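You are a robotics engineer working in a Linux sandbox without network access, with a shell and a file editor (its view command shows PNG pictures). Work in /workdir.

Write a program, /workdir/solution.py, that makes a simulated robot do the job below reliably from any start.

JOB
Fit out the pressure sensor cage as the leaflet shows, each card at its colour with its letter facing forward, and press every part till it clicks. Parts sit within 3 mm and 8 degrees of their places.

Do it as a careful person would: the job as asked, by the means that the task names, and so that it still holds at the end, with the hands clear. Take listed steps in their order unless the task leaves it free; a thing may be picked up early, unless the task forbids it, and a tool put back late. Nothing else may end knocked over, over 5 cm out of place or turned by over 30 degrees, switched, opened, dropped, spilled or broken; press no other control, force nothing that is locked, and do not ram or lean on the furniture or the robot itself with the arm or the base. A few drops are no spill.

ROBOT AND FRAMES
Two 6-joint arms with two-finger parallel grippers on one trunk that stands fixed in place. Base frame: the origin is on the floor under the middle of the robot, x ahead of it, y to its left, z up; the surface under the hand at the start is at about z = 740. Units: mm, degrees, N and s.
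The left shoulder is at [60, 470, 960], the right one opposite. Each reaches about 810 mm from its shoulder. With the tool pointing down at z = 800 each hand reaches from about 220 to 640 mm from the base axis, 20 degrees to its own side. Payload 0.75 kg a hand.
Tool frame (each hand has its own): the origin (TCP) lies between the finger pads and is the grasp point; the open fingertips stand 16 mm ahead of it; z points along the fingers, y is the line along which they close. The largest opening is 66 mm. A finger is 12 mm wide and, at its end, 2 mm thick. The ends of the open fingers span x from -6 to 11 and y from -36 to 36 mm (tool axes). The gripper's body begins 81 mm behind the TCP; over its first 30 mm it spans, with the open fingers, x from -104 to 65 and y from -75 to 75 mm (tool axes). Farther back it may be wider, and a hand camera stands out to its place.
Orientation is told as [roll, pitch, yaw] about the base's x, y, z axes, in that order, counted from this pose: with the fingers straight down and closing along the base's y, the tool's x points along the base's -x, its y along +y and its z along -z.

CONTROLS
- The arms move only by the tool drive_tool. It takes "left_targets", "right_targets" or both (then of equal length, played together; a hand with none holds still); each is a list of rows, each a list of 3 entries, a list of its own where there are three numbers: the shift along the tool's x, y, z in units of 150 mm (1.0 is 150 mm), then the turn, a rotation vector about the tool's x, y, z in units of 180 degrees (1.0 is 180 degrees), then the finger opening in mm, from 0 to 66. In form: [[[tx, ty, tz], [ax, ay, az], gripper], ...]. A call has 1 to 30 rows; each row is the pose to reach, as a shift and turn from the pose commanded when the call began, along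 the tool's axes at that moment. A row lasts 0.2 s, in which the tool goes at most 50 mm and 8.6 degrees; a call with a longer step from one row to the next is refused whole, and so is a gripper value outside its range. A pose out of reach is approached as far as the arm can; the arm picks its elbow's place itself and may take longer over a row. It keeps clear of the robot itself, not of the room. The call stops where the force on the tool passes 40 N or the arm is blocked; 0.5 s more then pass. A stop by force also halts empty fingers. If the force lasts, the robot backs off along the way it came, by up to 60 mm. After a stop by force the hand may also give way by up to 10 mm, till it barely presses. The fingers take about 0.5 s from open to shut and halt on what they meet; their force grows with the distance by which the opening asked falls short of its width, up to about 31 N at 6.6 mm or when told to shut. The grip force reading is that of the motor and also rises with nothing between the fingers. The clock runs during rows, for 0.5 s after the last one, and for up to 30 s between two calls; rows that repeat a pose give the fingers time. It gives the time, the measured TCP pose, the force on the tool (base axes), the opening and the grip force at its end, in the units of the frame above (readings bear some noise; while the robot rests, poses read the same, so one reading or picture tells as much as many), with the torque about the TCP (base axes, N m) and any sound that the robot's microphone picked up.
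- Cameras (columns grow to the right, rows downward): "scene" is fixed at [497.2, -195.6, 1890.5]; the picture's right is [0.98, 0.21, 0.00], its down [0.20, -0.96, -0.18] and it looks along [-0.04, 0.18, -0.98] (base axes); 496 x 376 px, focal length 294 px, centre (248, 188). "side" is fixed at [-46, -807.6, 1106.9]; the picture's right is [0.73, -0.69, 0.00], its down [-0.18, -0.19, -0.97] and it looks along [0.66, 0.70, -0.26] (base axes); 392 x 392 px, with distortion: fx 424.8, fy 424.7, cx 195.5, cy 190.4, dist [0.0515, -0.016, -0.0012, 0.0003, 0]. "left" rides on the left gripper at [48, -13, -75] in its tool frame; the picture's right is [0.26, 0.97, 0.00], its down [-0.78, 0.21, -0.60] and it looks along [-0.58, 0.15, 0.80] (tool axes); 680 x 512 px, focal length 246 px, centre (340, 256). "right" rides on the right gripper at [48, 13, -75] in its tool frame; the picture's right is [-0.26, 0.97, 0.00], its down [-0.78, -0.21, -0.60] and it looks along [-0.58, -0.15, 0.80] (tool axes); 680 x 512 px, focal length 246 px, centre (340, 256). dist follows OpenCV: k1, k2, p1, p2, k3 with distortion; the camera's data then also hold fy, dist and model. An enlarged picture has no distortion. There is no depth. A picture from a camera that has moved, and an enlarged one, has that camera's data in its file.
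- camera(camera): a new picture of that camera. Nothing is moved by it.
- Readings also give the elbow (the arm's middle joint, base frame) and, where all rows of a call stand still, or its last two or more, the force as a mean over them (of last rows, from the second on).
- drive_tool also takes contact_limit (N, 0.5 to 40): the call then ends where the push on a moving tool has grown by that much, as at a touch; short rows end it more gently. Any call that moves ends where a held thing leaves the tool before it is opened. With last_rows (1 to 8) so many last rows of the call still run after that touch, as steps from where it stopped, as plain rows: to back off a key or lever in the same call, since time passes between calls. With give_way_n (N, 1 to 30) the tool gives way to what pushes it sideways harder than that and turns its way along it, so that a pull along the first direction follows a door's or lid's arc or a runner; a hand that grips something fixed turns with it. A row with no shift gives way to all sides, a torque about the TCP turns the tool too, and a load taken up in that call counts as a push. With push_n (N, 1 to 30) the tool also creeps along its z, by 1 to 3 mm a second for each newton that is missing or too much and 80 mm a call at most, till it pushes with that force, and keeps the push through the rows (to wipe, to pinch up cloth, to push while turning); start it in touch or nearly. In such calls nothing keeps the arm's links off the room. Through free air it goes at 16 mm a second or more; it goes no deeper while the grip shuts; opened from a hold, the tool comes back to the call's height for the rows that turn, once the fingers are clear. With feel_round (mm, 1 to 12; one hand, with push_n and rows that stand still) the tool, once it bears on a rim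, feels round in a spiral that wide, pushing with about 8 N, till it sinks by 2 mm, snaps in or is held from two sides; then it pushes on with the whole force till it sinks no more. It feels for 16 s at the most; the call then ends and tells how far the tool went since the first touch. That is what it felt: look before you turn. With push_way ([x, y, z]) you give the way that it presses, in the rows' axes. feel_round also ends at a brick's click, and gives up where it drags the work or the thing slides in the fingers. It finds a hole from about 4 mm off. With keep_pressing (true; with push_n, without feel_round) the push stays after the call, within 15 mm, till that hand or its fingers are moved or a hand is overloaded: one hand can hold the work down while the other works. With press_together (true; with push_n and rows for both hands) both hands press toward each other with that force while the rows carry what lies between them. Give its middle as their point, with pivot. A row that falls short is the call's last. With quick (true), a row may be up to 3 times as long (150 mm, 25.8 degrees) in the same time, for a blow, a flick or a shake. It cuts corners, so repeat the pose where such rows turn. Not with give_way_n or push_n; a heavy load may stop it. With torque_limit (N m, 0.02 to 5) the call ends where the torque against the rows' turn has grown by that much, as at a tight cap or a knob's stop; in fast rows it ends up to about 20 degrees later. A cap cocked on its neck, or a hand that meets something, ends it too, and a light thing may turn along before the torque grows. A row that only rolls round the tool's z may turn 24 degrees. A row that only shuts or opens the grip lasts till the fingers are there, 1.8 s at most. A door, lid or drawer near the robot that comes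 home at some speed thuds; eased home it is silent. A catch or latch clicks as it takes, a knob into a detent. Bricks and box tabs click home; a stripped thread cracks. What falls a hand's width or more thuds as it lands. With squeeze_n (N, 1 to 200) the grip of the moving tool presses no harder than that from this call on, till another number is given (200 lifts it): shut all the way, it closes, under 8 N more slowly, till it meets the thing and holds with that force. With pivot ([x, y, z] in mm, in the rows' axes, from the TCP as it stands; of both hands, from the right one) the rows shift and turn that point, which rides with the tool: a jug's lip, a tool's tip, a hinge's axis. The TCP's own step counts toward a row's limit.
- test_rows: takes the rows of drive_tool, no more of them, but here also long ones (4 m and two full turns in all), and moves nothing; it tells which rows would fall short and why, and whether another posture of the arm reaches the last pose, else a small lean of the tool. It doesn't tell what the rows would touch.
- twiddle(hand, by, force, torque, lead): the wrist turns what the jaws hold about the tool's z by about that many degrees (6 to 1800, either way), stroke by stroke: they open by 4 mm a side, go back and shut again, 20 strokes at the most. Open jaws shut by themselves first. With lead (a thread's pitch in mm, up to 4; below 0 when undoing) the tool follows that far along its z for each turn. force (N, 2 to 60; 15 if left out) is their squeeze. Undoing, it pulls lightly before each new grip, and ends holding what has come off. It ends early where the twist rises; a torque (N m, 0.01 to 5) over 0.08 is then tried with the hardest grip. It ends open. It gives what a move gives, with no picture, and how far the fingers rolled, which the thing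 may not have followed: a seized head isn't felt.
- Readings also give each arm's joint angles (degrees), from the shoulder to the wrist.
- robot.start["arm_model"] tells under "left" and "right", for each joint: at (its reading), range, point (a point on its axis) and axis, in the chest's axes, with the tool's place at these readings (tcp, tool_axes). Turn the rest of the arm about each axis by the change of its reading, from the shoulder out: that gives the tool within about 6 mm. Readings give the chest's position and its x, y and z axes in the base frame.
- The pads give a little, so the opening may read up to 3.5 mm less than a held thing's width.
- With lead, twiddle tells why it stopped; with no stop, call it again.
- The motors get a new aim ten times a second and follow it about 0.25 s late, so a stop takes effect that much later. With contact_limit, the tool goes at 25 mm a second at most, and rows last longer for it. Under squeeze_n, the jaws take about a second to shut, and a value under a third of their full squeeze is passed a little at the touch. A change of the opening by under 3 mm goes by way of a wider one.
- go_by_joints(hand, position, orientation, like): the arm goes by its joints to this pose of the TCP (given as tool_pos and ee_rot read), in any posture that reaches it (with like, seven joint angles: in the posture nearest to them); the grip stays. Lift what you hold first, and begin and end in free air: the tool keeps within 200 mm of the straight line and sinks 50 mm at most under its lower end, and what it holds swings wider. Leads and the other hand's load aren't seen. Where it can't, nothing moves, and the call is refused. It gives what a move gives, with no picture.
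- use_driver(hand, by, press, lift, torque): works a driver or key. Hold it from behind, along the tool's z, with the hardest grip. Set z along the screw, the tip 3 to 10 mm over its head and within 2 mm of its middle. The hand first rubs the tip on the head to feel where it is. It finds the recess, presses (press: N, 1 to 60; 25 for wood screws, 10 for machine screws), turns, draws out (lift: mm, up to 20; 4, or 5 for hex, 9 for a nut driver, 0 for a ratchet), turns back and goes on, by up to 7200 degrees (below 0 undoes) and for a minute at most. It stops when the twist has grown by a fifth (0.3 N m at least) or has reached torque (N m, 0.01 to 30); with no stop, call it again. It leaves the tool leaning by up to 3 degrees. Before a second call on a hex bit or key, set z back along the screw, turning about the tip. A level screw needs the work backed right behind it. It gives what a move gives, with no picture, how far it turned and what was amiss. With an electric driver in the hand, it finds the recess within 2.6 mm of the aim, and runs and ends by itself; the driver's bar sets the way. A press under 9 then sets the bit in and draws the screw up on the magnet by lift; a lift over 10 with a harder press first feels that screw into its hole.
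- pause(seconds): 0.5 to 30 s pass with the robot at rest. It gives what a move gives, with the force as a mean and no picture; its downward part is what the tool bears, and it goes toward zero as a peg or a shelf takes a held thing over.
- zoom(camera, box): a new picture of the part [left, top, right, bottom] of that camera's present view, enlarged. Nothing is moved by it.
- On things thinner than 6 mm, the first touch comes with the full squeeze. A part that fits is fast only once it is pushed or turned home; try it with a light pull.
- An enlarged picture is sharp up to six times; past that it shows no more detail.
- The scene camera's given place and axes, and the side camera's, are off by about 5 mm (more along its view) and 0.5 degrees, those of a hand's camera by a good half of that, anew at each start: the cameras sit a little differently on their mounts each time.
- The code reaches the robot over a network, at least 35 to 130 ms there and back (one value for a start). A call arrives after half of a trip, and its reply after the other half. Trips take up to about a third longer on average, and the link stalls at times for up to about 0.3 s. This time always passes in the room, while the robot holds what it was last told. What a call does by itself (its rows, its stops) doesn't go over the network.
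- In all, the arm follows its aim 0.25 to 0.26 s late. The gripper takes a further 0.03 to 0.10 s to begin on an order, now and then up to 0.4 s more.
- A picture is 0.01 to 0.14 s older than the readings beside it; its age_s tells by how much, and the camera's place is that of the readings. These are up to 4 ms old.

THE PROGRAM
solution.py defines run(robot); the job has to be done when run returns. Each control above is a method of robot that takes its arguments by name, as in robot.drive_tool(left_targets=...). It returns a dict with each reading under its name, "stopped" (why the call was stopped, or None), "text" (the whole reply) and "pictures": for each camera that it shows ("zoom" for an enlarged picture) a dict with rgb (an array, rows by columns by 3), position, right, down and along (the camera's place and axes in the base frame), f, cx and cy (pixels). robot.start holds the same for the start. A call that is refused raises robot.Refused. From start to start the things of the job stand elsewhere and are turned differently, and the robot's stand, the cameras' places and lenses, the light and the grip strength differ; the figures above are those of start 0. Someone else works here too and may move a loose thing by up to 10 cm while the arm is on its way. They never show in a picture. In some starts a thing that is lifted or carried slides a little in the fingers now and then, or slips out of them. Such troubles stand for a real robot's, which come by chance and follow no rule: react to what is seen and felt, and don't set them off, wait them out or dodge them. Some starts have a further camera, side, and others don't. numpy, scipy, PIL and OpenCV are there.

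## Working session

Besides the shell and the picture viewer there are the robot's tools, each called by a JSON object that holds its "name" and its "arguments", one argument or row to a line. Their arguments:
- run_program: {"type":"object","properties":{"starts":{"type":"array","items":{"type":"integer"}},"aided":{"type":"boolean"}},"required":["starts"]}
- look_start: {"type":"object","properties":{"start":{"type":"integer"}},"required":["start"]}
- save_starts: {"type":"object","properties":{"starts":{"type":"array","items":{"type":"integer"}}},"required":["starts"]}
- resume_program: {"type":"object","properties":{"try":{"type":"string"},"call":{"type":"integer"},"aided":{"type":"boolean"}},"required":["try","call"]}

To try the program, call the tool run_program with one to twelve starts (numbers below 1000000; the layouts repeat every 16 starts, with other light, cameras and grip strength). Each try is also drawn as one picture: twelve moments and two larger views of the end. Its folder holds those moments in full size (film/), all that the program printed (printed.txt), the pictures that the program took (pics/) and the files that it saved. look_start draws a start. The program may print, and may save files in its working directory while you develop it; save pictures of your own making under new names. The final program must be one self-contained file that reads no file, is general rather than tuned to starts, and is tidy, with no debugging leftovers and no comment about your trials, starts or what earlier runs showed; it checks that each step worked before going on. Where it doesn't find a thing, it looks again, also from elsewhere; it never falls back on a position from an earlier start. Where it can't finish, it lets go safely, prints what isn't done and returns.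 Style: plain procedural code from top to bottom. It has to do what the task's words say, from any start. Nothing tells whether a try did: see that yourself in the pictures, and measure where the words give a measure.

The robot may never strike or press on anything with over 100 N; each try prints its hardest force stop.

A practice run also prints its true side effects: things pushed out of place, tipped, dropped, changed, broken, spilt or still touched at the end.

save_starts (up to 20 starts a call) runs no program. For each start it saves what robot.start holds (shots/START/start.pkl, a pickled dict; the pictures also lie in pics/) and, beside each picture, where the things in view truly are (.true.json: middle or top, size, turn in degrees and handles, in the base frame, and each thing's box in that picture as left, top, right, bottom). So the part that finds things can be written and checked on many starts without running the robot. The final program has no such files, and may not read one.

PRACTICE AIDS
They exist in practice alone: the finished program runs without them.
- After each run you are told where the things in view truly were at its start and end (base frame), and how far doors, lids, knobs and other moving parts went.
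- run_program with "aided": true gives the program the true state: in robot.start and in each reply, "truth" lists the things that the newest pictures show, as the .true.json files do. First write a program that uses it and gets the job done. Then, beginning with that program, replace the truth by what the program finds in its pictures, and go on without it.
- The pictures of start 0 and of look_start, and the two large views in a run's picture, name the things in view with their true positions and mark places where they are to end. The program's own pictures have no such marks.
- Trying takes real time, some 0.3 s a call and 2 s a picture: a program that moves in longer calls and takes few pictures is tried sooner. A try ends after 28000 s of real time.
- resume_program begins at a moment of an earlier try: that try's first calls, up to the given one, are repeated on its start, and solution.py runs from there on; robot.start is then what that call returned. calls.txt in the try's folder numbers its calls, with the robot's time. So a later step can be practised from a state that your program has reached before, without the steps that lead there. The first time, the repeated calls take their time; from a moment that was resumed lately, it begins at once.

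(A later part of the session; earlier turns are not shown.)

```bash
cd /workdir && cat src/60* src/65* src/70* src/80*
```

```text
# ---------------------------------------------------------------- looking with a hand

ERROR_SPREAD = np.r_[[2.0] * 6, [5] * 3, [0.5] * 3, [3] * 3, [1] * 3]
BEST_VIEW = unit((-0.27, 0, 0.96))  # from a hand's camera, just past the fingertips


def middle_of(thing, T=None):
    return apply(thing.pose if T is None else T, thing.model["bounds"].mean(0))


def zoom_on(camera, lens, points, margin):
    """An enlarged view of the points (base frame) and of margin mm round them."""
    seen = apply(inv(lens["pose"]), points)
    pixels = lens["size"] / 2 + lens["f"] * seen[:, :2] / np.maximum(seen[:, 2:], 20)
    border = margin * lens["f"] / max(np.median(seen[:, 2]), 20)
    low, high = np.clip([pixels.min(0) - border, pixels.max(0) + border], 0, lens["size"])
    half = lens["size"] * np.clip(np.max((high - low) / lens["size"]), 1 / 6, 1) / 2
    centre = np.clip((low + high) / 2, half, lens["size"] - half)
    box = [int(round(edge)) for edge in np.r_[centre - half, centre + half]]
    reply = bot.robot.camera(camera=camera) if half[0] > 0.45 * lens["size"][0] else bot.robot.zoom(camera=camera, box=box)
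    return {**make_view(reply["pictures"].get("zoom") or reply["pictures"][camera]), "pose": lens["pose"], "covers": []}


def hand_view(arm, points, margin):
    view = zoom_on(arm.name, {**LENS, "pose": tool_pose(arm) @ arm.mount}, points, margin)
    view["covers"] = [(finger_model(round(gap_of(arm))), inv(arm.mount))]
    return view


def covers_of(view, thing, T):
    """What may hide the thing at T in the view, as models with their poses in the camera's frame."""
    size = norm(np.ptp(thing.model["bounds"], axis=0)) / 2
    near = [t for t in bot.things if t is not thing and t.pose is not None
            and distances(t.model, apply(inv(t.pose), [middle_of(thing, T)]))[0] < size + 110]
    return view["covers"] + [(t.model, inv(view["pose"]) @ t.pose) for t in near]


def spread_of(R, shifts, turns):
    """The covariance of a pose with these deviations along and about the axes that R takes it to."""
    both = np.kron(np.eye(2), R[:3, :3])
    return both.T @ np.diag(np.r_[shifts, turns] ** 2) @ both


def fit_resting(views, thing, guesses, span, height=2.0, lean=0.7):
    """Finds a thing that rests like one of the guesses, up to span mm from it; gives the share seen and the pose."""
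    camera = views[0]["pose"]
    covers = covers_of(views[0], thing, guesses[0])
    grain = np.clip(span / 25, 0.7, 2.5)
    found = search_pose(views[0], thing.model, [inv(camera) @ T for T in guesses], span, covers, grain)
    if not found:
        return 0.0, guesses[0], np.zeros((6, 6))
    T = camera @ found[0][1]
    ray = middle_of(thing, T) - camera[:3, 3]
    T = inv(camera) @ pose(ray * (middle_of(thing, guesses[0])[2] - middle_of(thing, T)[2]) / ray[2]) @ T
    spread = spread_of(guesses[0], (15, 15, height), (lean, lean, 10))
    T, information, share, count = fit_pose(views, thing.model, T, T, spread, 2.5 * grain + 1.5, covers)
    return share * min(1, count / 40), camera @ T, information


def turned(thing, T, yaws):
    """The pose turned about the upright through the thing's middle."""
    middle = middle_of(thing, T)
    return [flat_pose(*middle, yaw) @ pose(-middle) @ T for yaw in yaws]


def measure_mount(arm, picture):
    """Finds how the camera sits on the hand from the open fingertips in its picture."""
    view, given = make_view(picture), inv(MOUNT[arm.name])
    spread = np.diag([1.5, 1.5, 2.5, 0.2, 0.2, 0.2]) ** 2
    starts = [given @ pose(d) for d in product((-3, 0, 3), (-3, 0, 3), (-4, 0, 4))]
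    fits = [fit_pose([view], tip_model(), T, given, spread, 2.5) for T in starts]
    T, _, share, _ = max(fits, key=lambda fit: fit[2])
    if share > 0.8:
        arm.mount = inv(T)
    return share > 0.8


def adjoint(T):
    """Takes a small shift and turn from the frame T to the frame that T is given in."""
    R = T[:3, :3]
    return np.block([[R, np.radians(np.cross(T[:3, 3], R.T).T)], [np.zeros((3, 3)), R]])


def add_sight(arm, thing, T, information):
    """Notes where a big flat thing stood in the hand's picture, and corrects the arm's error by all such notes."""
    seen = inv(tool_pose(arm)) @ T
    covariance = adjoint(seen) @ inv(information + 1e-5 * np.eye(6)) @ adjoint(seen).T + np.diag([0.6] * 3 + [0.15] * 3) ** 2
    arm.sights.append((read_joints(arm), seen, np.linalg.cholesky(inv(covariance)).T, thing.stay))
    stays = list({id(sight[3]): sight[3] for sight in arm.sights}.values())

    def residuals(x):
        places = {id(stay): place for stay, place in zip(stays, x[18:].reshape(-1, 3))}
        misses = [x[:18] / ERROR_SPREAD] + [(places[id(stay)] - stay.place) / stay.doubt for stay in stays]
        for q, seen, whiten, stay in arm.sights:
            x0, y0, yaw = places[id(stay)]
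            misses.append(whiten @ to_six(inv(true_tool(arm, q, x[:18])) @ flat_pose(x0, y0, TABLE, yaw) @ inv(seen)))
        return np.concatenate(misses)

    start = np.concatenate([arm.error] + [stay.place for stay in stays])
    arm.error = least_squares(residuals, start, loss="soft_l1", f_scale=2, x_scale="jac", max_nfev=6).x[:18]
    thing.pose = tool_pose(arm) @ seen


def new_stay(thing, doubt):
    """Begins a time in which the thing stands still, at a place known to within the doubt (mm)."""
    thing.stay = SimpleNamespace(place=np.r_[thing.pose[:2, 3], yaw_of(thing.pose)], doubt=doubt * np.array([1, 1, 0.15]))


def level(T):
    return flat_pose(*T[:2, 3], TABLE, yaw_of(T))


def sight_big(arm, thing):
    """Looks at the cage or a board from where the hand is and learns the arm's error from it."""
    sure = len(arm.sights) > 2
    view = hand_view(arm, apply(thing.pose, thing.model["corners"]), 20 if sure else 45)
    guesses = turned(thing, level(thing.pose), (0, -3, 3, -6, 6))
    share, T, information = fit_resting([view], thing, guesses, 25 if sure else 50, *((5, 1.5) if sure else (15, 4)))
    if share > 0.6:
        add_sight(arm, thing, T, information)
    return share > 0.6


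def tilted(heading, tilt, roll):
    """Tool axes: leaning by the tilt toward the heading, with the camera turned by the roll from behind."""
    return about(2, heading) @ about(1, -tilt) @ about(2, roll) @ DOWN


def heading_to(arm, point):
    return np.degrees(np.arctan2(*(point - arm.shoulder)[1::-1]))


def viewpoint(arm, point, distance, tilt, roll):
    """A tool pose whose camera has the point in good view, leaning more where the arm is too short."""
    for lean in range(tilt, 60, 5):
        R = tilted(heading_to(arm, point), lean, roll)
        T = pose(point - R @ (arm.mount[:3, 3] + distance * BEST_VIEW), R)
        if span_of(arm, T) < SPAN - 8:
            break
    return within_reach(arm, T)


def calibrate(arm, board):
    """Learns the arm's error by looking at its board and at the cage in several postures."""
    toward = np.sign(arm.shoulder[1])
    for thing, distance, tilt, roll in ((board, 370, 5, 0), (board, 330, 25, -60), (board, 330, 15, 75),
                                        (bot.cage, 300, 15, 110), (bot.cage, 270, 10, 45), (bot.cage, 300, 35, -20)):
        travel(arm, viewpoint(arm, thing.pose[:3, 3], distance, tilt, toward * roll))
        sight_big(arm, thing)
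    return len(arm.sights) >= 4


# ---------------------------------------------------------------- finding things on the table

CELL = 2.0
PLAN = np.dstack([*np.mgrid[190:880:CELL, -660:660:CELL], np.full((345, 660), TABLE + 15)])  # a grid over the table


def scene_view():
    """The scene camera's picture at four times its size, sharp where it shows the table."""
    picture = bot.robot.camera(camera="scene")["pictures"]["scene"]
    axes = Rotation.from_matrix(np.transpose([picture[key] for key in ("right", "down", "along")])).as_matrix()
    camera, (height, width) = pose(picture["position"], axes), picture["rgb"].shape[:2]
    rgb = cv2.resize(picture["rgb"], None, fx=4, fy=4, interpolation=cv2.INTER_CUBIC)
    tiles = project(make_view(picture), apply(inv(camera), PLAN[15:-25, 30:-30])) * 4 // (width, height)
    for i, j in np.unique(np.clip(tiles, 0, 3).reshape(-1, 2), axis=0).astype(int).tolist():
        box = [i * width // 4, j * height // 4, (i + 1) * width // 4, (j + 1) * height // 4]
        tile = bot.robot.zoom(camera="scene", box=box)["pictures"]["zoom"]["rgb"]
        rgb[j * height:(j + 1) * height, i * width:(i + 1) * width] = cv2.resize(tile, (width, height))
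    return {**make_view({"rgb": rgb, **{key: 4 * picture[key] for key in ("f", "cx", "cy")}}), "pose": camera, "covers": []}


def cropped(view, point, radius):
    """The piece of the view within so many mm of the point."""
    seen = apply(inv(view["pose"]), point)
    half = radius * view["f"] / max(seen[2], 30)
    size = view["rgb"].shape[1::-1]
    low = np.clip(project(view, seen) - half, 0, np.subtract(size, 16)).astype(int)
    high = np.clip(project(view, seen) + half, low + 16, size).astype(int)
    return {**view, "rgb": view["rgb"][low[1]:high[1], low[0]:high[0]], "c": view["c"] - low}


def seen_from_above(view):
    """The logarithms of the view's colours on the table's grid, with the table (and what isn't shown) at grey 140."""
    pixels = project(view, apply(inv(view["pose"]), PLAN)).astype(np.float32)
    plan = cv2.remap(view["rgb"], pixels, None, cv2.INTER_LINEAR, borderMode=cv2.BORDER_REPLICATE)
    shown = np.all((pixels > 0) & (pixels < view["rgb"].shape[1::-1]), axis=2)
    return np.log(25 + np.where(shown[..., None], plan * 140 / np.median(plan[shown], axis=0), 140)).astype(np.float32)


def shadow_of(view, points):
    """The cells of the grid that a body with these corners covers in the view."""
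    eye = view["pose"][:3, 3]
    cells = (eye + (points - eye) * (PLAN[0, 0, 2] - eye[2]) / np.minimum(points[:, 2:] - eye[2], -20) - PLAN[0, 0]) / CELL
    mask = np.zeros(PLAN.shape[:2], np.uint8)
    return cv2.fillConvexPoly(mask, cv2.convexHull(cells[:, 1::-1].round().astype(np.int32)), 1) > 0


def busyness(plan):
    """Near 1 where the plan has edges."""
    return np.minimum(cv2.morphologyEx(plan.mean(2), cv2.MORPH_GRADIENT, np.ones((3, 3))) / 0.3, 1)


def leaflet_cells(plan):
    """The leaflet is the busiest stretch of its width at the back of the table."""
    x, y = PLAN[..., 0], PLAN[..., 1]
    middle = y[0, np.convolve(busyness(plan)[x[:, 0] > 790].mean(0), np.ones(int(450 / CELL)), "same").argmax()]
    return (x > 735) & (np.abs(y - middle) < 215 + 0.2 * (x - 735))


def unexplained(view):
    """0 in the cells that show the leaflet, an arm or a known thing, little on the boards' labels, else 1."""
    free = 1.0 - bot.leaflet
    bodies = [apply(t.pose, t.model["corners"]) for t in [bot.cage] + bot.parts if t.pose is not None]
    for board in (b for b in bot.boards if b.pose is not None):
        free[shadow_of(view, apply(board.pose, list(product((-118, -103), (-57, 57), [BOARD_TOP]))))] = 0.3
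        if board.side < 0:
            bodies.append(apply(board.pose, list(product((-78, -52), (-68, -42), (BOARD_TOP, 26)))))
    for arm in bot.arms if not view["covers"] else ():
        bodies.append(apply(tool_pose(arm), np.vstack([hand_points(66), hand_points(66) - 120 * Z])))
    for body in bodies:
        free[shadow_of(view, body)] = 0
    return free


def likely_spots(plan, free, thing):
    """Where the plan has patches of the thing's colour: (likeness, point) pairs, the best first."""
    wanted = np.log(thing.colour + 25)
    lighter = plan.mean(2) - wanted.mean()
    tint, wanted = plan - plan.mean(2, keepdims=True), wanted - wanted.mean()
    if norm(wanted) > 0.2:
        paler = np.log(norm(tint, axis=2) / norm(wanted) + 0.01)
        like = np.exp(-(angle_between(tint, wanted) / 20) ** 2 - (paler / 0.75) ** 2 - (lighter / 0.7) ** 2)
    else:
        like = np.exp(-(norm(tint - wanted, axis=2) / 0.22) ** 2 - (lighter / 0.5) ** 2)
    if thing is bot.cage:
        like *= 2 * busyness(plan)
    elif thing.colour.min() > 140:
        narrow, wide = (cv2.morphologyEx(lighter.astype(np.float32), cv2.MORPH_OPEN, np.ones((k, k))) for k in (3, 15))
        like *= np.clip((narrow - wide - 0.03) / 0.15, 0, 1)
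    sides = np.sort(np.ptp(thing.model["bounds"], axis=0)) / CELL
    size = 1.3 * sides[1] if thing.model["radius"] > 140 else sides[:2].mean()
    like = cv2.GaussianBlur(like * free, (0, 0), 0.3 * size)
    peaks = np.argwhere((like == cv2.dilate(like, np.ones((int(1.3 * size),) * 2))) & (like > 0.1))
    spots = [(like[i, j], PLAN[i, j]) for i, j in peaks if PLAN[i, j, 1] * thing.side >= 0]
    return sorted(spots, key=lambda pair: -pair[0])[:10]


def floor_at(point):
    """The height of the table or the board at the point."""
    boards = [board for board in bot.boards if board.pose is not None]
    return TABLE + BOARD_TOP * any(np.all(np.abs(apply(inv(b.pose), point)[:2]) < (121, 131)) for b in boards)


def recognise(view, thing, spot, span):
    """Fits the thing near the spot in each way that it can rest; gives the best share and pose."""
    big, eye = thing.model["radius"] > 140, view["pose"][:3, 3]
    view = cropped(view, spot, span + 1.3 * thing.model["radius"] + 10)
    fits = []
    for rest in thing.rests:
        middle = middle_of(thing, rest)
        height = (TABLE if big else floor_at(spot)) + middle[2]
        T = pose(eye + (spot - eye) * (height - eye[2]) / (spot[2] - eye[2]) - middle) @ rest
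        sweep = 90 if big else 360 / len(thing.turns) if abs(rest[2, 2]) > 0.9 else 360
        yaws = np.arange(-sweep / 2, sweep / 2, np.clip(400 / thing.model["radius"], 3, 15))
        for half in np.array_split(yaws, 1 + (sweep > 180)):
            share, found, _ = fit_resting([view], thing, turned(thing, T, half), span, *((3, 0.4) if big else (3, 2)))
            fits.append((share - 0.04 * (rest[2, 2] < 0.9), found))
    return max(fits, key=lambda fit: fit[0])


def find_things(view):
    """Gives a pose to each missing thing that the view shows well enough."""
    plan = seen_from_above(view)
    if bot.leaflet is None:
        bot.leaflet = leaflet_cells(plan)
    missing = [t for t in bot.things if t.pose is None and not any(t is arm.held for arm in bot.arms)]
    missing.sort(key=lambda thing: thing.colour.min() > 140)
    for _, group in groupby(missing, key=lambda thing: id(thing.model)):
        group, found = list(group), []
        thing = group[0]
        span = 70 if thing.model["radius"] > 140 else 0.3 * min(thing.model["radius"], 70) + 4
        for like, spot in likely_spots(plan, unexplained(view), thing):
            if len(found) < len(group) or like ** 0.3 > found[len(group) - 1][0]:
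                share, T = recognise(view, thing, spot, span)
                note("find", thing, view, T, share, like)
                if share * like ** 0.3 > 0.45:
                    found = sorted(found + [(share * like ** 0.3, T)], key=lambda pair: -pair[0])
                    found = [a for k, a in enumerate(found)
                             if all(norm(middle_of(thing, a[1]) - middle_of(thing, b[1])) > 17 for b in found[:k])]
        for thing, (_, T) in zip(group, found):
            thing.pose = level(T) if thing.model["radius"] > 140 else T


# ---------------------------------------------------------------- choosing how to hold and where to set down

SPARE = 12.0  # how much wider than a thing the fingers come at it
RELEASE = 7.0  # how much wider they open to let go of it
STOP_COST = 30.0  # for setting a part down and taking it anew


def holds_on(model, grips):
    """Every way to hold the model: the tool's poses in its frame, the widths and the costs."""
    holds = []
    for (centre, axis, width, cost), side, angle in product(grips, (1, -1), range(-180, 180, 5)):
        along = turn(axis * angle) @ -Z
        R = np.c_[np.cross(side * axis, along), side * axis, along]
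        for depth, extra in ((8, 0), (5, 3), (2.5, 7)):
            T = pose(centre - R @ (3, 0, 16 - depth), R)
            if distances(model, apply(T, hand_points(round(width + 4)))).min() > 1.5:
                holds.append((T, width, cost + extra))
    return [np.array(column) for column in zip(*holds)]


def posture_cost(arm, T):
    q = joints_of(arm, T)
    if abs(q[3]) > 150 or abs(q[5]) > 165 or not 12 < q[4] < 120 or q[2] > 150:
        return np.inf
    tilt = angle_between(T[:3, 2], -Z)
    return (0.1 * tilt + (tilt / 22) ** 2 + 25 * abs(T[2, 1]) + 2 * (q[5] / 110) ** 2 + (q[3] / 70) ** 2
            + 0.25 * max(0, span_of(arm, T) - 570))


def options_at(arm, holds, place, turns, spare, ignored):
    """For each hold on a thing at this place: the cost and the tool's pose, with the best of the thing's turns."""
    poses, widths, _ = holds
    costs, best = np.full(len(poses), np.inf), np.zeros(poses.shape)
    for spin in turns:
        tools = place @ flat_pose(0, 0, 0, spin) @ poses
        reached = np.maximum(span_of(arm, tools), span_of(arm, pose(30 * Z) @ tools)) < SPAN
        for k in np.flatnonzero(reached & (tools[:, 2, 2] < -0.4) & (np.abs(tools[:, 2, 1]) < 0.55)):
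            cost = posture_cost(arm, tools[k])
            if cost < costs[k]:
                room = room_for(apply(tools[k], hand_points(round(widths[k] + spare))), ignored)
                cost += 0.25 * max(0, 8 - room) ** 2 if room > 1.5 else np.inf
            if cost < costs[k]:
                costs[k], best[k] = cost, tools[k]
    return costs, best


def footprint(thing, T):
    return apply(T, thing.model["corners"]) * (1, 1, 0) + (TABLE + 4) * Z


def free_places(part, barred):
    """Places on the bare table where the part can wait: near each arm and between the two."""
    grid = np.mgrid[270:520:25, -450:451:25].reshape(2, -1).T
    rests = [part.rests[0], min(part.rests, key=lambda rest: angle_between(rest[2, :3], part.pose[2, :3]))]
    places = []
    for rest in rests[:1 if rests[0] is rests[1] else 2]:
        alike = len(part.turns) if abs(rest[2, 2]) > 0.9 else 1
        for wish, yaw in product(((340, 300), (340, -300), (430, 0)), np.arange(0, 360 / alike, 30)):
            for x, y in grid[np.argsort(norm(grid - wish, axis=1))[:90]]:
                T = flat_pose(x, y, TABLE, yaw) @ rest
                if gap_to_things(footprint(part, T), [part]) > 35 and not barred(part, T):
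                    places.append(T)
                    break
    return places


def plan_step(part, goal, barred=None):
    """The first move on the cheapest way to the goal: the arm, the hold's number, the place and both tool poses.

    With barred (a test of a place), the move only takes the part to a place that is not barred.
    """
    def options(place, spare):
        both = [options_at(arm, part.holds, place, part.turns, spare, [part]) for arm in bot.arms]
        return [np.concatenate(column) for column in zip(*both)]

    own = np.tile(part.holds[2], len(bot.arms))
    (taking, tools), places, ends = options(part.pose, SPARE), [goal], [options(goal, RELEASE)]
    totals = (taking + own + ends[0][0] + (np.inf if barred else 0))[None]
    if totals.min() > STOP_COST + 12:
        places += free_places(part, barred or (lambda *_: False))
        ends += [options(place, SPARE) for place in places[1:]]
        costs = np.array([end[0] for end in ends])
        steps = np.array([np.min(costs + own + row, axis=1) for row in costs]) + STOP_COST
        onward = np.r_[0, steps[1:, 0]]
        onward = np.minimum(onward, np.min(steps + onward, axis=1))
        onward = np.r_[np.inf, np.minimum(onward[1:], 999)] if barred else onward
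        totals = taking + own + costs + onward[:, None]
    place, k = np.unravel_index(totals.argmin(), totals.shape)
    if not np.isfinite(totals[place, k]):
        return None
    arm, hold = divmod(k, len(part.holds[0]))
    return SimpleNamespace(arm=bot.arms[arm], hold=part.holds[0][hold], width=part.holds[1][hold], final=place == 0,
                           start=tools[k], end=ends[place][1][k], cost=totals[place, k])


# ---------------------------------------------------------------- taking, setting down and fitting


def look_at(arm, thing, span=12):
    """Corrects the pose of a resting thing from the hand's picture; tells whether it was seen there."""
    view = hand_view(arm, apply(thing.pose, thing.model["corners"]), span + 4)
    if arm.held is not None:
        view["covers"].append((arm.held.model, inv(arm.mount) @ arm.hold))
    round_part = len(thing.turns) > 2 and abs(thing.pose[2, 2]) > 0.9
    guesses = turned(thing, thing.pose, (0,) if round_part else (0, -4, 4, -8, 8))
    share, T, _ = fit_resting([view], thing, guesses, span, lean=1.5)
    note("look", thing, view, T, share)
    if share > 0.55:
        thing.pose = T
    return share > 0.55


def look_at_held(arm):
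    """Corrects how the part lies between the fingers; tells whether it was seen there."""
    part, tool = arm.held, tool_pose(arm)
    view = hand_view(arm, apply(tool @ arm.hold, part.model["corners"]), 8)
    prior = inv(arm.mount) @ arm.hold
    T, _, share, _ = fit_pose([view], part.model, prior, prior, spread_of(arm.hold, (3, 0.7, 3), (1.5, 5, 1.5)), 4, view["covers"])
    note("held", part, view, view["pose"] @ T, share, tool @ arm.hold)
    if share > 0.5:
        arm.hold = arm.mount @ T
    return share > 0.5


def grip_on(arm, thing, hold, width):
    """Looks at the thing from just short of the hold, then closes the fingers on it."""
    arm.opening = width + SPARE
    travel(arm, within_reach(arm, thing.pose @ hold @ pose(-45 * Z)))
    if not look_at(arm, thing):
        return False
    goal = thing.pose @ hold
    move(arm, goal @ pose(-16 * Z), speed=90)
    settle(arm, goal @ pose(-16 * Z), 16 * Z, 1.5, 3, tries=3)
    move(arm, goal, speed=50)
    settle(arm, goal, 8 * Z, 1.2, 1.2, tries=4)
    set_opening(arm, 0, rows=4)
    return -4 < gap_of(arm) - width < 2


def let_go(arm, width):
    set_opening(arm, width + RELEASE)
    arm.held = None
    move(arm, within_reach(arm, tool_pose(arm) @ pose(-45 * Z)), speed=100)
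```

```bash
cd /workdir && cat dev/exp6.py dev/logs.py dev/build.sh dev/short.py dev/notes.py dev/lib.py dev/plantest.py dev/findtest.py; ls runs
```

```text
def fit_in(arm, part, place, width):
    def above(height):
        return bot.cage.pose @ pose(height * Z) @ place @ inv(arm.hold)
    def state():
        m=miss_of(arm, above(part.depth), foot); r=unit((above(0)[:3,3]-arm.shoulder)*(1,1,0))
        return np.array([m@r, m@np.cross(Z,r), m[2], turn_of(tool_pose(arm)@inv(above(0)))[2]])
    travel(arm, within_reach(arm, above(part.depth + 12)))
    look_at_held(arm)
    look_at(arm, bot.cage)
    foot = arm.hold[:3, 3]
    entered=0
    for attempt in range(16):
        move(arm, above(part.depth + 2.5), speed=60, rest=0)
        n=0
        for n in range(4):
            a=state()
            if norm(a[:2])<0.9 and 0.3<a[2]<5 and (part.name!='lock bar' or abs(a[3])<.3): break
            nudge(arm, above(part.depth + 2.5), foot)
        a=state()
        nudge(arm, above(part.depth - 2.5), foot, free=False); b=state()
        push(arm, foot, -5*Z); c=state()
        ok=c[2]<-2.5
        plog('  TRY',part.name[:6],n,a,b,c,'IN' if ok else '--'); STAT.append((part.name,arm.name,n,a,b,c))
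        entered+=ok
        if ok and (entered>=3 or attempt>9 or 'snap' in bot.reading['text']): break
    if ok:
        if c[2]+part.depth>7: move(arm, above(3), speed=40, free=False)
        for force in (6, 9, 12, 15, 18, 22):
            if "snap" in bot.reading["text"]: break
            push(arm, foot, -force * Z)
            plog("  pushed", force, state()+(0,0,part.depth,0), sensed(arm,'wrist_force'))
        push(arm, foot, 0 * Z)
        look_at_held(arm)
    part.pose, part.seated = bot.cage.pose @ place, True
    let_go(arm, width)
    look_at(arm, part)
STAT=[]
def put_down(arm,part,place,width):
    goal=place@inv(arm.hold)
    travel(arm,within_reach(arm,pose(14*Z)@goal)); look_at_held(arm); goal=place@inv(arm.hold)
    move(arm,pose(4*Z)@goal,speed=60); move(arm,pose(-3*Z)@goal,speed=30,free=False)
    part.pose=tool_pose(arm)@arm.hold; plog('put',part.pose[:3,3],sensed(arm,'wrist_force'))
    part.pose=pose((part.pose[:3,3]-place[:3,3])*(1,1,0))@place
    let_go(arm,width); look_at(arm,part)
def use(arm):
    for other in bot.arms:
        if other is not arm: park(other)
def run(robot):
    bot.robot=robot; bot.reading=robot.start
    bot.arms=[new_arm(h,robot.start) for h in('left','right')]
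    bot.cage=new_thing('cage',cage_model(),'grey'); bot.parts=new_parts(); bot.boards=[new_thing('board',board_model(s),'board',side=s) for s in(1,-1)]
    bot.things=[bot.cage]+bot.boards+bot.parts; bot.leaflet=None
    for arm in bot.arms: plog('mount',measure_mount(arm,robot.start['pictures'][arm.name]),arm.mount[:3,3])
    for arm in bot.arms: park(arm)
    find_things(scene_view())
    for t in [bot.cage]+bot.boards: new_stay(t,3)
    L,R=bot.arms
    for arm,b in zip(bot.arms,bot.boards):
        calibrate(arm,b); plog('calib',len(arm.sights),arm.error); park(arm)
    cage=bot.cage
    grips=[((x,y,28),Y,13.5,0.3*abs(y)) for y in (53.55,20.5,-12.5,-45.5) for x in (-12,5)]
    holds=holds_on(cage.model,grips); goal=flat_pose(310,0,TABLE)
    for _ in range(3):
        if norm((cage.pose-goal)[:2,3])<15 and abs(yaw_of(cage.pose))<5: break
        best=[]
        for arm in bot.arms:
            a,ta=options_at(arm,holds,cage.pose,[0],SPARE,[]); b,tb=options_at(arm,holds,goal,[0],SPARE,bot.things)
            k=np.argmin(a+b+holds[2]); best.append(((a+b+holds[2])[k],arm,k))
        c,arm,k=min(best,key=lambda b:b[0]); H=holds[0][k]; plog('drag',c,arm.name,H[:3,3],H[:3,2]); use(arm)
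        plog('grip',grip_on(arm,cage,H,13.5))
        H=inv(cage.pose)@tool_pose(arm)
        move(arm,goal@H,speed=70,free=False)
        for _ in range(3):
            change=joints_for(arm,goal@H)-read_joints(arm); plog('left',miss_of(arm,goal@H,0*Z),sensed(arm,'wrist_force'))
            if norm(miss_of(arm,goal@H,0*Z))<5: break
            drive(arm,list(np.linspace(arm.aim,arm.aim+change,4)[1:]),free=False)
        push(arm,0*Z,0*Z)
        cage.pose=level(tool_pose(arm)@inv(H)); let_go(arm,13.5); look_at(arm,cage,25)
    for part in bot.parts:
        part.holds=holds_on(part.model,part.grips)
        for _ in range(3):
            st=plan_step(part,cage.pose@part.seat); arm=st.arm; use(arm)
            plog('==',part.name,st.cost,st.final,st.width,arm.name,angle_between(st.start[:3,2],-Z),angle_between(st.end[:3,2],-Z))
            place=st.end@inv(st.hold)
            if not grip_on(arm,part,inv(part.pose)@st.start,st.width):
                plog('no grip',gap_of(arm)); set_opening(arm,st.width+SPARE); move(arm,tool_pose(arm)@pose(-40*Z)); break
            arm.held,arm.hold=part,inv(st.hold)
            move(arm,pose(20*Z)@tool_pose(arm),speed=80); part.pose=None
            if st.final: fit_in(arm,part,inv(cage.pose)@place,st.width); break
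            put_down(arm,part,place,st.width)
        pickle.dump((STAT,LOG),open('stat.pkl','wb'))
    use(None)

import pickle,time,os
np.set_printoptions(precision=2,suppress=True,linewidth=200)
def plog(*a): print(f"{bot.reading['time_s']:6.1f}",*a,file=open('log.txt','a'))
LOG=[]
_drive=drive
def drive(arm,aims,free=True,**kw):
    ok=_drive(arm,aims,free,**kw); q=read_joints(arm); r=bot.reading; h=arm.name
    LOG.append(dict(h=h,q=q,aim=arm.aim.copy(),F=sensed(arm,'wrist_force'),M=sensed(arm,'torque'),t=r['time_s'],free=free,J=jacobian(arm,q,tool_of(arm,q)[:3,3])))
    extra=[l for l in r['text'].split('\n') if not l.startswith(('left_','right_','chest','time_s','left joints','right joints','stops so far'))]
    if VERBOSE or extra: plog('   ',h[0],len(aims),tool_pose(arm)[:3,3],'lag',arm.aim-q,'F',sensed(arm,'wrist_force'),sensed(arm,'torque'),'w',sensed(arm,'gripper_width'),sensed(arm,'finger_force'),*extra)
    return ok
VERBOSE=True
def truth(name,k=0,r=None): return [t for t in (r or bot.reading)['truth'] if t['name'].startswith(name)][k]
NOTES=[]
def note(kind,thing,view,T,share,was=None):
    if kind=='find': return plog('  find',thing.name,f'{share:.2f} like {was:.2f}',T[:3,3].round(),round(T[2,2],1)) if share>.5 else None
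    was=thing.pose if was is None else was
    d=np.r_[T[:3,3]-was[:3,3],turn_of(T@inv(was))]
    NOTES.append(dict(kind=kind,name=thing.name,rgb=view['rgb'].astype(np.uint8),f=view['f'],c=view['c'],cam=view['pose'],T=T,was=was,t=bot.reading['time_s'],
        covers=[(None,P) for m,P in view['covers']],things={t.name:t.pose for t in bot.things}))
    plog(f'#{len(NOTES)-1}',kind,thing.name,f'share {share:.2f} moved',d,'at',T[:3,3])
    pickle.dump(NOTES[-1],open(f'note{len(NOTES)-1:03d}.pkl','wb'))
#!/bin/bash
# usage: dev/build.sh [extra files...]  -> solution.py = src/[0-8]* + extras (or src/9* if none)
cd /workdir
if [ $# -eq 0 ]; then cat src/[0-9]*.py > solution.py; else cat src/[0-8]*.py "$@" > solution.py; fi
python -m py_compile solution.py && wc -l solution.py
import sys,re,glob
L=open(glob.glob(f'runs/{sys.argv[1]}*')[0]+'/log.txt').read().split('\n')
a,b=(float(sys.argv[2]),float(sys.argv[3])) if len(sys.argv)>3 else (0,1e9); v=len(sys.argv)>4
for l in L:
    try: t=float(l[:6])
    except: continue
    if not a<=t<=b: continue
    m=re.match(r'(.*?) lag (\[.*?\]) F (\[.*?\]) (\[.*?\]) w (\S+) (\S+)(.*)',l)
    if m:
        if not v and not m[7].strip(): continue
        l=f'{m[1]} F{m[3]} w{m[5]}{m[7][:110]}'+(f' lag{m[2]}' if v and sys.argv[4]=='2' else '')
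    l=re.sub(r'(\.\d)\d+',r'\1',l) if 'share' not in l and 'lag' not in l else l
    print(re.sub(r' +',' ',l).replace('[ ','[').replace(' ]',']'))
import sys; sys.path.insert(0,'dev')
from lib import *
MODELS={p.name:p.model for p in new_parts()}; MODELS['cage']=cage_model()
def show(run,nums,cols=3,scale=1.,out='dev/m.png'):
    ims=[]
    for n in nums:
        d=pickle.load(open(f'{run}/note{n:03d}.pkl','rb')); v=dict(rgb=d['rgb'].astype(np.float32),f=d['f'],c=d['c'])
        m=MODELS.get(d['name']) or board_model(np.sign(d['T'][1,3]))
        im=draw(v,[(m,inv(d['cam'])@d['T'])]); cv2.putText(im,f"{n} {d['kind']} {d['name']}",(5,20),0,.6,(255,255,0),2); ims.append(cv2.resize(im,(680,512)))
    sheet(ims,out,cols,scale)
if __name__=='__main__': show(glob.glob(f'runs/{sys.argv[1]}*')[0],[int(a) for a in sys.argv[4:]],int(sys.argv[2]),float(sys.argv[3]))
import glob,json,pickle,os,sys,time
_here=os.path.dirname(os.path.abspath(__file__))
for _f in sorted(glob.glob(_here+'/../src/[0-8]*.py')): exec(compile(open(_f).read(),_f,'exec'))
from PIL import Image
np.set_printoptions(precision=2,suppress=True,linewidth=170)
def loadpic(f):
    d=json.load(open(f[:-4]+'.json')); d={k:(np.array(v) if isinstance(v,list) else v) for k,v in d.items()}
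    d['rgb']=np.array(Image.open(f).convert('RGB')); return d
def campose(p):
    R=Rotation.from_matrix(np.stack([p['right'],p['down'],p['along']],1)).as_matrix(); return pose(p['position'],R)
def rpy(r): return Rotation.from_euler('xyz',r,degrees=True).as_matrix()@DOWN
def draw(view,items,others=(),s=1,gamma=.7):
    im=(255*(view['rgb']/255)**gamma).astype(np.uint8)
    im=cv2.resize(im,None,fx=s,fy=s,interpolation=cv2.INTER_CUBIC)
    for k,(m,T) in enumerate(items):
        _,px,n,hue,w=visible_edges(view,m,T,[o for j,o in enumerate(items) if j!=k]+list(others))
        for (u,v),hh in zip((px+.5)*s-.5,hue):
            cv2.circle(im,(int(round(u*16)),int(round(v*16))),14,(255,0,255) if hh.any() else (0,255,0),-1,cv2.LINE_AA,4)
    return im
def sheet(ims,out='dev/m.png',cols=3,scale=1):
    h=max(i.shape[0] for i in ims); w=max(i.shape[1] for i in ims)
    W=Image.new('RGB',(w*min(cols,len(ims)),h*((len(ims)+cols-1)//cols)))
    for k,i in enumerate(ims): W.paste(Image.fromarray(i),(k%cols*w,k//cols*h))
    W.resize((int(W.width*scale),int(W.height*scale)),Image.LANCZOS).save(out)
def shots(run):
    out=[]
    for tag,r,p,c in pickle.load(open(f'{run}/log.pkl','rb')):
        if 'left_tool_pos' in r: last=r
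        if tag=='cam': hand=list(p)[0]
        if p: out.append(dict(file=f"{run}/pics/{r['files'][0]}",hand=hand,kind=list(p)[0],r=last,cmd=c[hand] if hand in c else None,truth=r.get('truth')))
    return out
import sys; sys.path.insert(0,'dev')
from lib import *
def setup(s):
    st=pickle.load(open(f'shots/{s}/start.pkl','rb')); bot.reading=st
    bot.arms=[new_arm(h,st) for h in('left','right')]
    tr=json.load(open(f'shots/{s}/pics/000_scene.true.json'))['things']
    def P(t): return flat_pose(*t['centre'][:2],t['foot_top_z'][0],t['yaw']+90)
    bot.cage=new_thing('cage',cage_model()); bot.cage.pose=flat_pose(310,0,740)
    parts=new_parts(); bot.things=[bot.cage]+parts
    for t in tr:
        if t['name']=='parts board': b=new_thing('board',board_model(np.sign(t['centre'][1]))); b.pose=P(t); bot.things.append(b)
        elif t['name']!='sensor cage':
            key=t['name'].split()[0].replace('line','filter'); p=[p for p in parts if p.name.startswith(key) and p.pose is None][0]; p.pose=P(t)
            if t['tilt']>45: p.pose=flat_pose(*t['centre'][:2],t['foot_top_z'][0],t['yaw'])@p.rests[1]
    return parts
for s in map(int,sys.argv[1:]):
    parts=setup(s); print('layout',s)
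    for p in parts:
        t=time.time(); p.holds=holds_on(p.model,p.grips); t1=time.time()-t
        for k in range(4):
            t=time.time(); st=plan_step(p,bot.cage.pose@p.seat)
            if st is None: print(p.name,'NONE',p.pose[:3,3]); break
            print(f"{p.name[:22]:22s} {len(p.holds[0])} {t1:.1f} {time.time()-t:.1f}s {st.arm.name[0]} cost {st.cost:.0f} w{st.width} ",p.pose[:3,3].round(),'tilt',angle_between(st.start[:3,2],-Z).round(),angle_between(st.end[:3,2],-Z).round(),'roll',joints_of(st.arm,st.start)[5].round(),joints_of(st.arm,st.end)[5].round(),'z',st.hold[2,3].round())
            p.pose=st.end@inv(st.hold)
            if st.final: break
        p.pose=bot.cage.pose@p.seat
import sys; sys.path.insert(0,'dev')
from ortho import *
import lib
CANDS=[]
lib.note=lambda kind,thing,view,T,share,like: CANDS.append((thing.name.split()[0],round(float(share),2),round(float(like),2),T[:2,3].round()))
def big_view(vs):
    v=vs[0]; f,c=4*v['f'],4*(v['c']+.5)-.5; rgb=cv2.resize(v['raw'],None,fx=4,fy=4,interpolation=cv2.INTER_CUBIC)
    u,w=np.meshgrid(np.arange(1984),np.arange(1504)); rays=np.dstack([(u-c[0])/f,(w-c[1])/f,0*u+1.])*1000
    for t in vs[1:]:
        px=project(t,rays@(inv(t['pose'])@v['pose'])[:3,:3].T).astype(np.float32); m=np.minimum(px,[495,375]-px).min(2)>2
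        rgb[m]=cv2.remap(t['raw'],px,None,cv2.INTER_CUBIC)[m]
    return {**make_view(dict(rgb=rgb,f=f,cx=c[0]+.5,cy=c[1]+.5)),'pose':v['pose'],'covers':[]}
def one(s):
    vs,tr=load(s); view=big_view(vs); t0=time.time(); CANDS.clear()
    bot.cage=new_thing('cage',cage_model(),'grey'); bot.parts=new_parts(); bot.boards=[new_thing('board',board_model(k),'board',side=k) for k in(1,-1)]
    bot.things=[bot.cage]+bot.boards+bot.parts
    st=pickle.load(open(f'shots/{s}/start.pkl','rb')); bot.reading=dict(st); bot.arms=[new_arm(h,st) for h in('left','right')]; bot.leaflet=None
    for h,k in(('left',1),('right',-1)): bot.reading[h+'_tool_pos']=[220,520*k,980]; bot.reading[h+'_ee_rot']=[0,0,0]
    find_things(view); out=f'{s} {time.time()-t0:.0f}s '; errs=[]
    for t in bot.things:
        key={'cage':'sensor cage','board':'parts board','filter':'line filter'}.get(t.name.split()[0],t.name.split()[0])
        c=[k for k in CANDS if k[0]==t.name.split()[0]]
        if t.pose is None: out+=f'\n  MISSING {t.name[:8]} '+' '.join(f'{x[1]}/{x[2]}{x[3]}' for x in c[:3]); continue
        m=middle_of(t); k=min([k for k in tr if k['name'].startswith(key)],key=lambda k:norm(m-k['centre']))
        if key=='parts board' and norm(m-k['centre'])>300: continue
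        errs.append((t,k,m-k['centre'],c))
    off=np.median([e[2] for e in errs],0); out+=f'off {off[:2].round()} ' 
    for t,k,e,c in errs:
        tilt=angle_between(t.pose[:3,2],Z); dy=wrap(yaw_of(t.pose)-k['yaw']-90,360/len(t.turns)) if tilt<45 and len(t.turns)<3 else 0
        sh=min(c,key=lambda c:norm(c[3]-t.pose[:2,3]))[1]; others=[x[1] for x in c if norm(x[3]-t.pose[:2,3])>15 and min(norm(x[3]-np.array(k['centre'][:2])) for k in tr if k['name'].startswith(t.name.split()[0].replace('filter','line').replace('cage','sensor').replace('board','parts')))>35]
        out+=f'{t.name[:3]}{sh*100:.0f} '*(sh<.8)+(f'{t.name[:3]}({max(others)*100:.0f}) ' if others and max(others)>.62 and t.name[:3]+'(' not in out and t.name!='board' else '')
        if norm((e-off)[:2])>7 or abs(e[2])>9 or abs(dy)>5 or abs(tilt-k['tilt'])>15: out+=f'BAD {t.name[:8]} {(e-off*[1,1,0]).round()} dyaw {dy:.0f} tilt {tilt:.0f}/{k["tilt"]} '
    im=draw(view,[(t.model,inv(view['pose'])@t.pose) for t in bot.things if t.pose is not None]); Image.fromarray(im).save(f'/tmp/find{s}.png')
    return out+' F:'+' '.join(f'{x[1]*100:.0f}/{x[2]*100:.0f}'+('' if min(norm(x[3]-np.array(k['centre'][:2])) for k in tr if k['name']=='line filter')<28 else f'!{x[3].astype(int)}') for x in CANDS if x[0]=='filter')
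if __name__=='__main__':
    from multiprocessing import Pool
    print('\n'.join(Pool(2).map(one,[int(a) for a in sys.argv[1:]] or range(16))))
002_start0
003_start1
004_start1
005_start0
006_start10
006_start12
007_start10
008_start3
008_start4
009_start3
009_start4
010_start3
010_start4
011_start16
011_start17
011_start18
011_start19
011_start20
011_start21
011_start22
011_start23
012_start24
012_start25
012_start26
012_start27
012_start28
012_start29
012_start30
012_start31
013_start3
014_start3
015_start3
016_start3
017_start3
017_start8
```

```bash
cd /workdir && ls runs/017_start8 | head -20; ls runs/017_start8/film; cat shots/8/pics/000_scene.true.json | head -c 3500
```

```text
calls.txt
film
film.png
log.txt
note000.pkl
note001.pkl
note002.pkl
note003.pkl
note004.pkl
note005.pkl
note006.pkl
note007.pkl
note008.pkl
note009.pkl
note010.pkl
note011.pkl
note012.pkl
note013.pkl
note014.pkl
note015.pkl
00_0s.png
01_29s.png
02_54s.png
03_83s.png
04_106s.png
05_133s.png
06_158s.png
07_195s.png
08_245s.png
09_307s.png
10_382s.png
11_468s.png
{"time_s": 0.0, "things": [{"name": "sensor cage", "centre": [584.0, 46.0, 766.0], "size": [280.0, 113.0, 52.0], "yaw": -93.0, "tilt": 0, "foot_top_z": [740.0, 792.0], "box": [239, 177, 329, 244]}, {"name": "red sensor card", "centre": [588.0, 420.0, 785.0], "size": [18.0, 68.0, 74.0], "yaw": -90.0, "tilt": 0, "foot_top_z": [748.0, 822.0], "box": [370, 146, 393, 166]}, {"name": "yellow sensor card", "centre": [588.0, 320.0, 785.0], "size": [18.0, 68.0, 74.0], "yaw": -90.0, "tilt": 0, "foot_top_z": [748.0, 822.0], "box": [346, 160, 368, 181]}, {"name": "green sensor card", "centre": [588.0, 470.0, 785.0], "size": [18.0, 68.0, 74.0], "yaw": -90.0, "tilt": 0, "foot_top_z": [748.0, 822.0], "box": [382, 139, 406, 160]}, {"name": "blue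 sensor card", "centre": [588.0, 370.0, 785.0], "size": [18.0, 68.0, 74.0], "yaw": -90.0, "tilt": 0, "foot_top_z": [748.0, 822.0], "box": [358, 153, 380, 174]}, {"name": "black controller card", "centre": [667.0, 269.0, 781.0], "size": [26.0, 68.0, 66.0], "yaw": 75.0, "tilt": 0, "foot_top_z": [748.0, 814.0], "box": [348, 183, 365, 209]}, {"name": "lock bar", "centre": [729.0, -272.0, 762.0], "size": [208.0, 14.0, 34.0], "yaw": -58.0, "tilt": 5, "foot_top_z": [740.0, 785.0], "box": [203, 269, 239, 332]}, {"name": "line filter", "centre": [533.0, -362.0, 765.0], "size": [21.0, 21.0, 34.0], "yaw": 100.0, "tilt": 0, "foot_top_z": [748.0, 782.0], "box": [163, 256, 170, 263]}, {"name": "line filter", "centre": [654.0, -428.0, 757.0], "size": [21.0, 21.0, 34.0], "yaw": 122.0, "tilt": 0, "foot_top_z": [740.0, 774.0], "box": [162, 301, 169, 309]}, {"name": "line filter", "centre": [553.0, -437.0, 757.0], "size": [21.0, 21.0, 34.0], "yaw": 113.0, "tilt": 0, "foot_top_z": [740.0, 774.0], "box": [145, 274, 152, 281]}, {"name": "line filter", "centre": [413.0, -231.0, 757.0], "size": [21.0, 21.0, 34.0], "yaw": -143.0, "tilt": 0, "foot_top_z": [740.0, 774.0], "box": [183, 204, 190, 210]}, {"name": "terminal block", "centre": [512.0, -229.0, 766.0], "size": [16.0, 32.0, 36.0], "yaw": -139.0, "tilt": 0, "foot_top_z": [748.0, 784.0], "box": [196, 226, 205, 238]}, {"name": "fuse carrier", "centre": [611.0, -374.0, 765.0], "size": [19.0, 19.0, 34.0], "yaw": 97.0, "tilt": 0, "foot_top_z": [748.0, 782.0], "box": [170, 280, 177, 287]}, {"name": "parts board", "centre": [578.0, -250.0, 753.0], "size": [260.0, 240.0, 26.0], "yaw": -90.0, "tilt": 0, "foot_top_z": [740.0, 766.0], "box": [153, 203, 259, 309]}]}
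```

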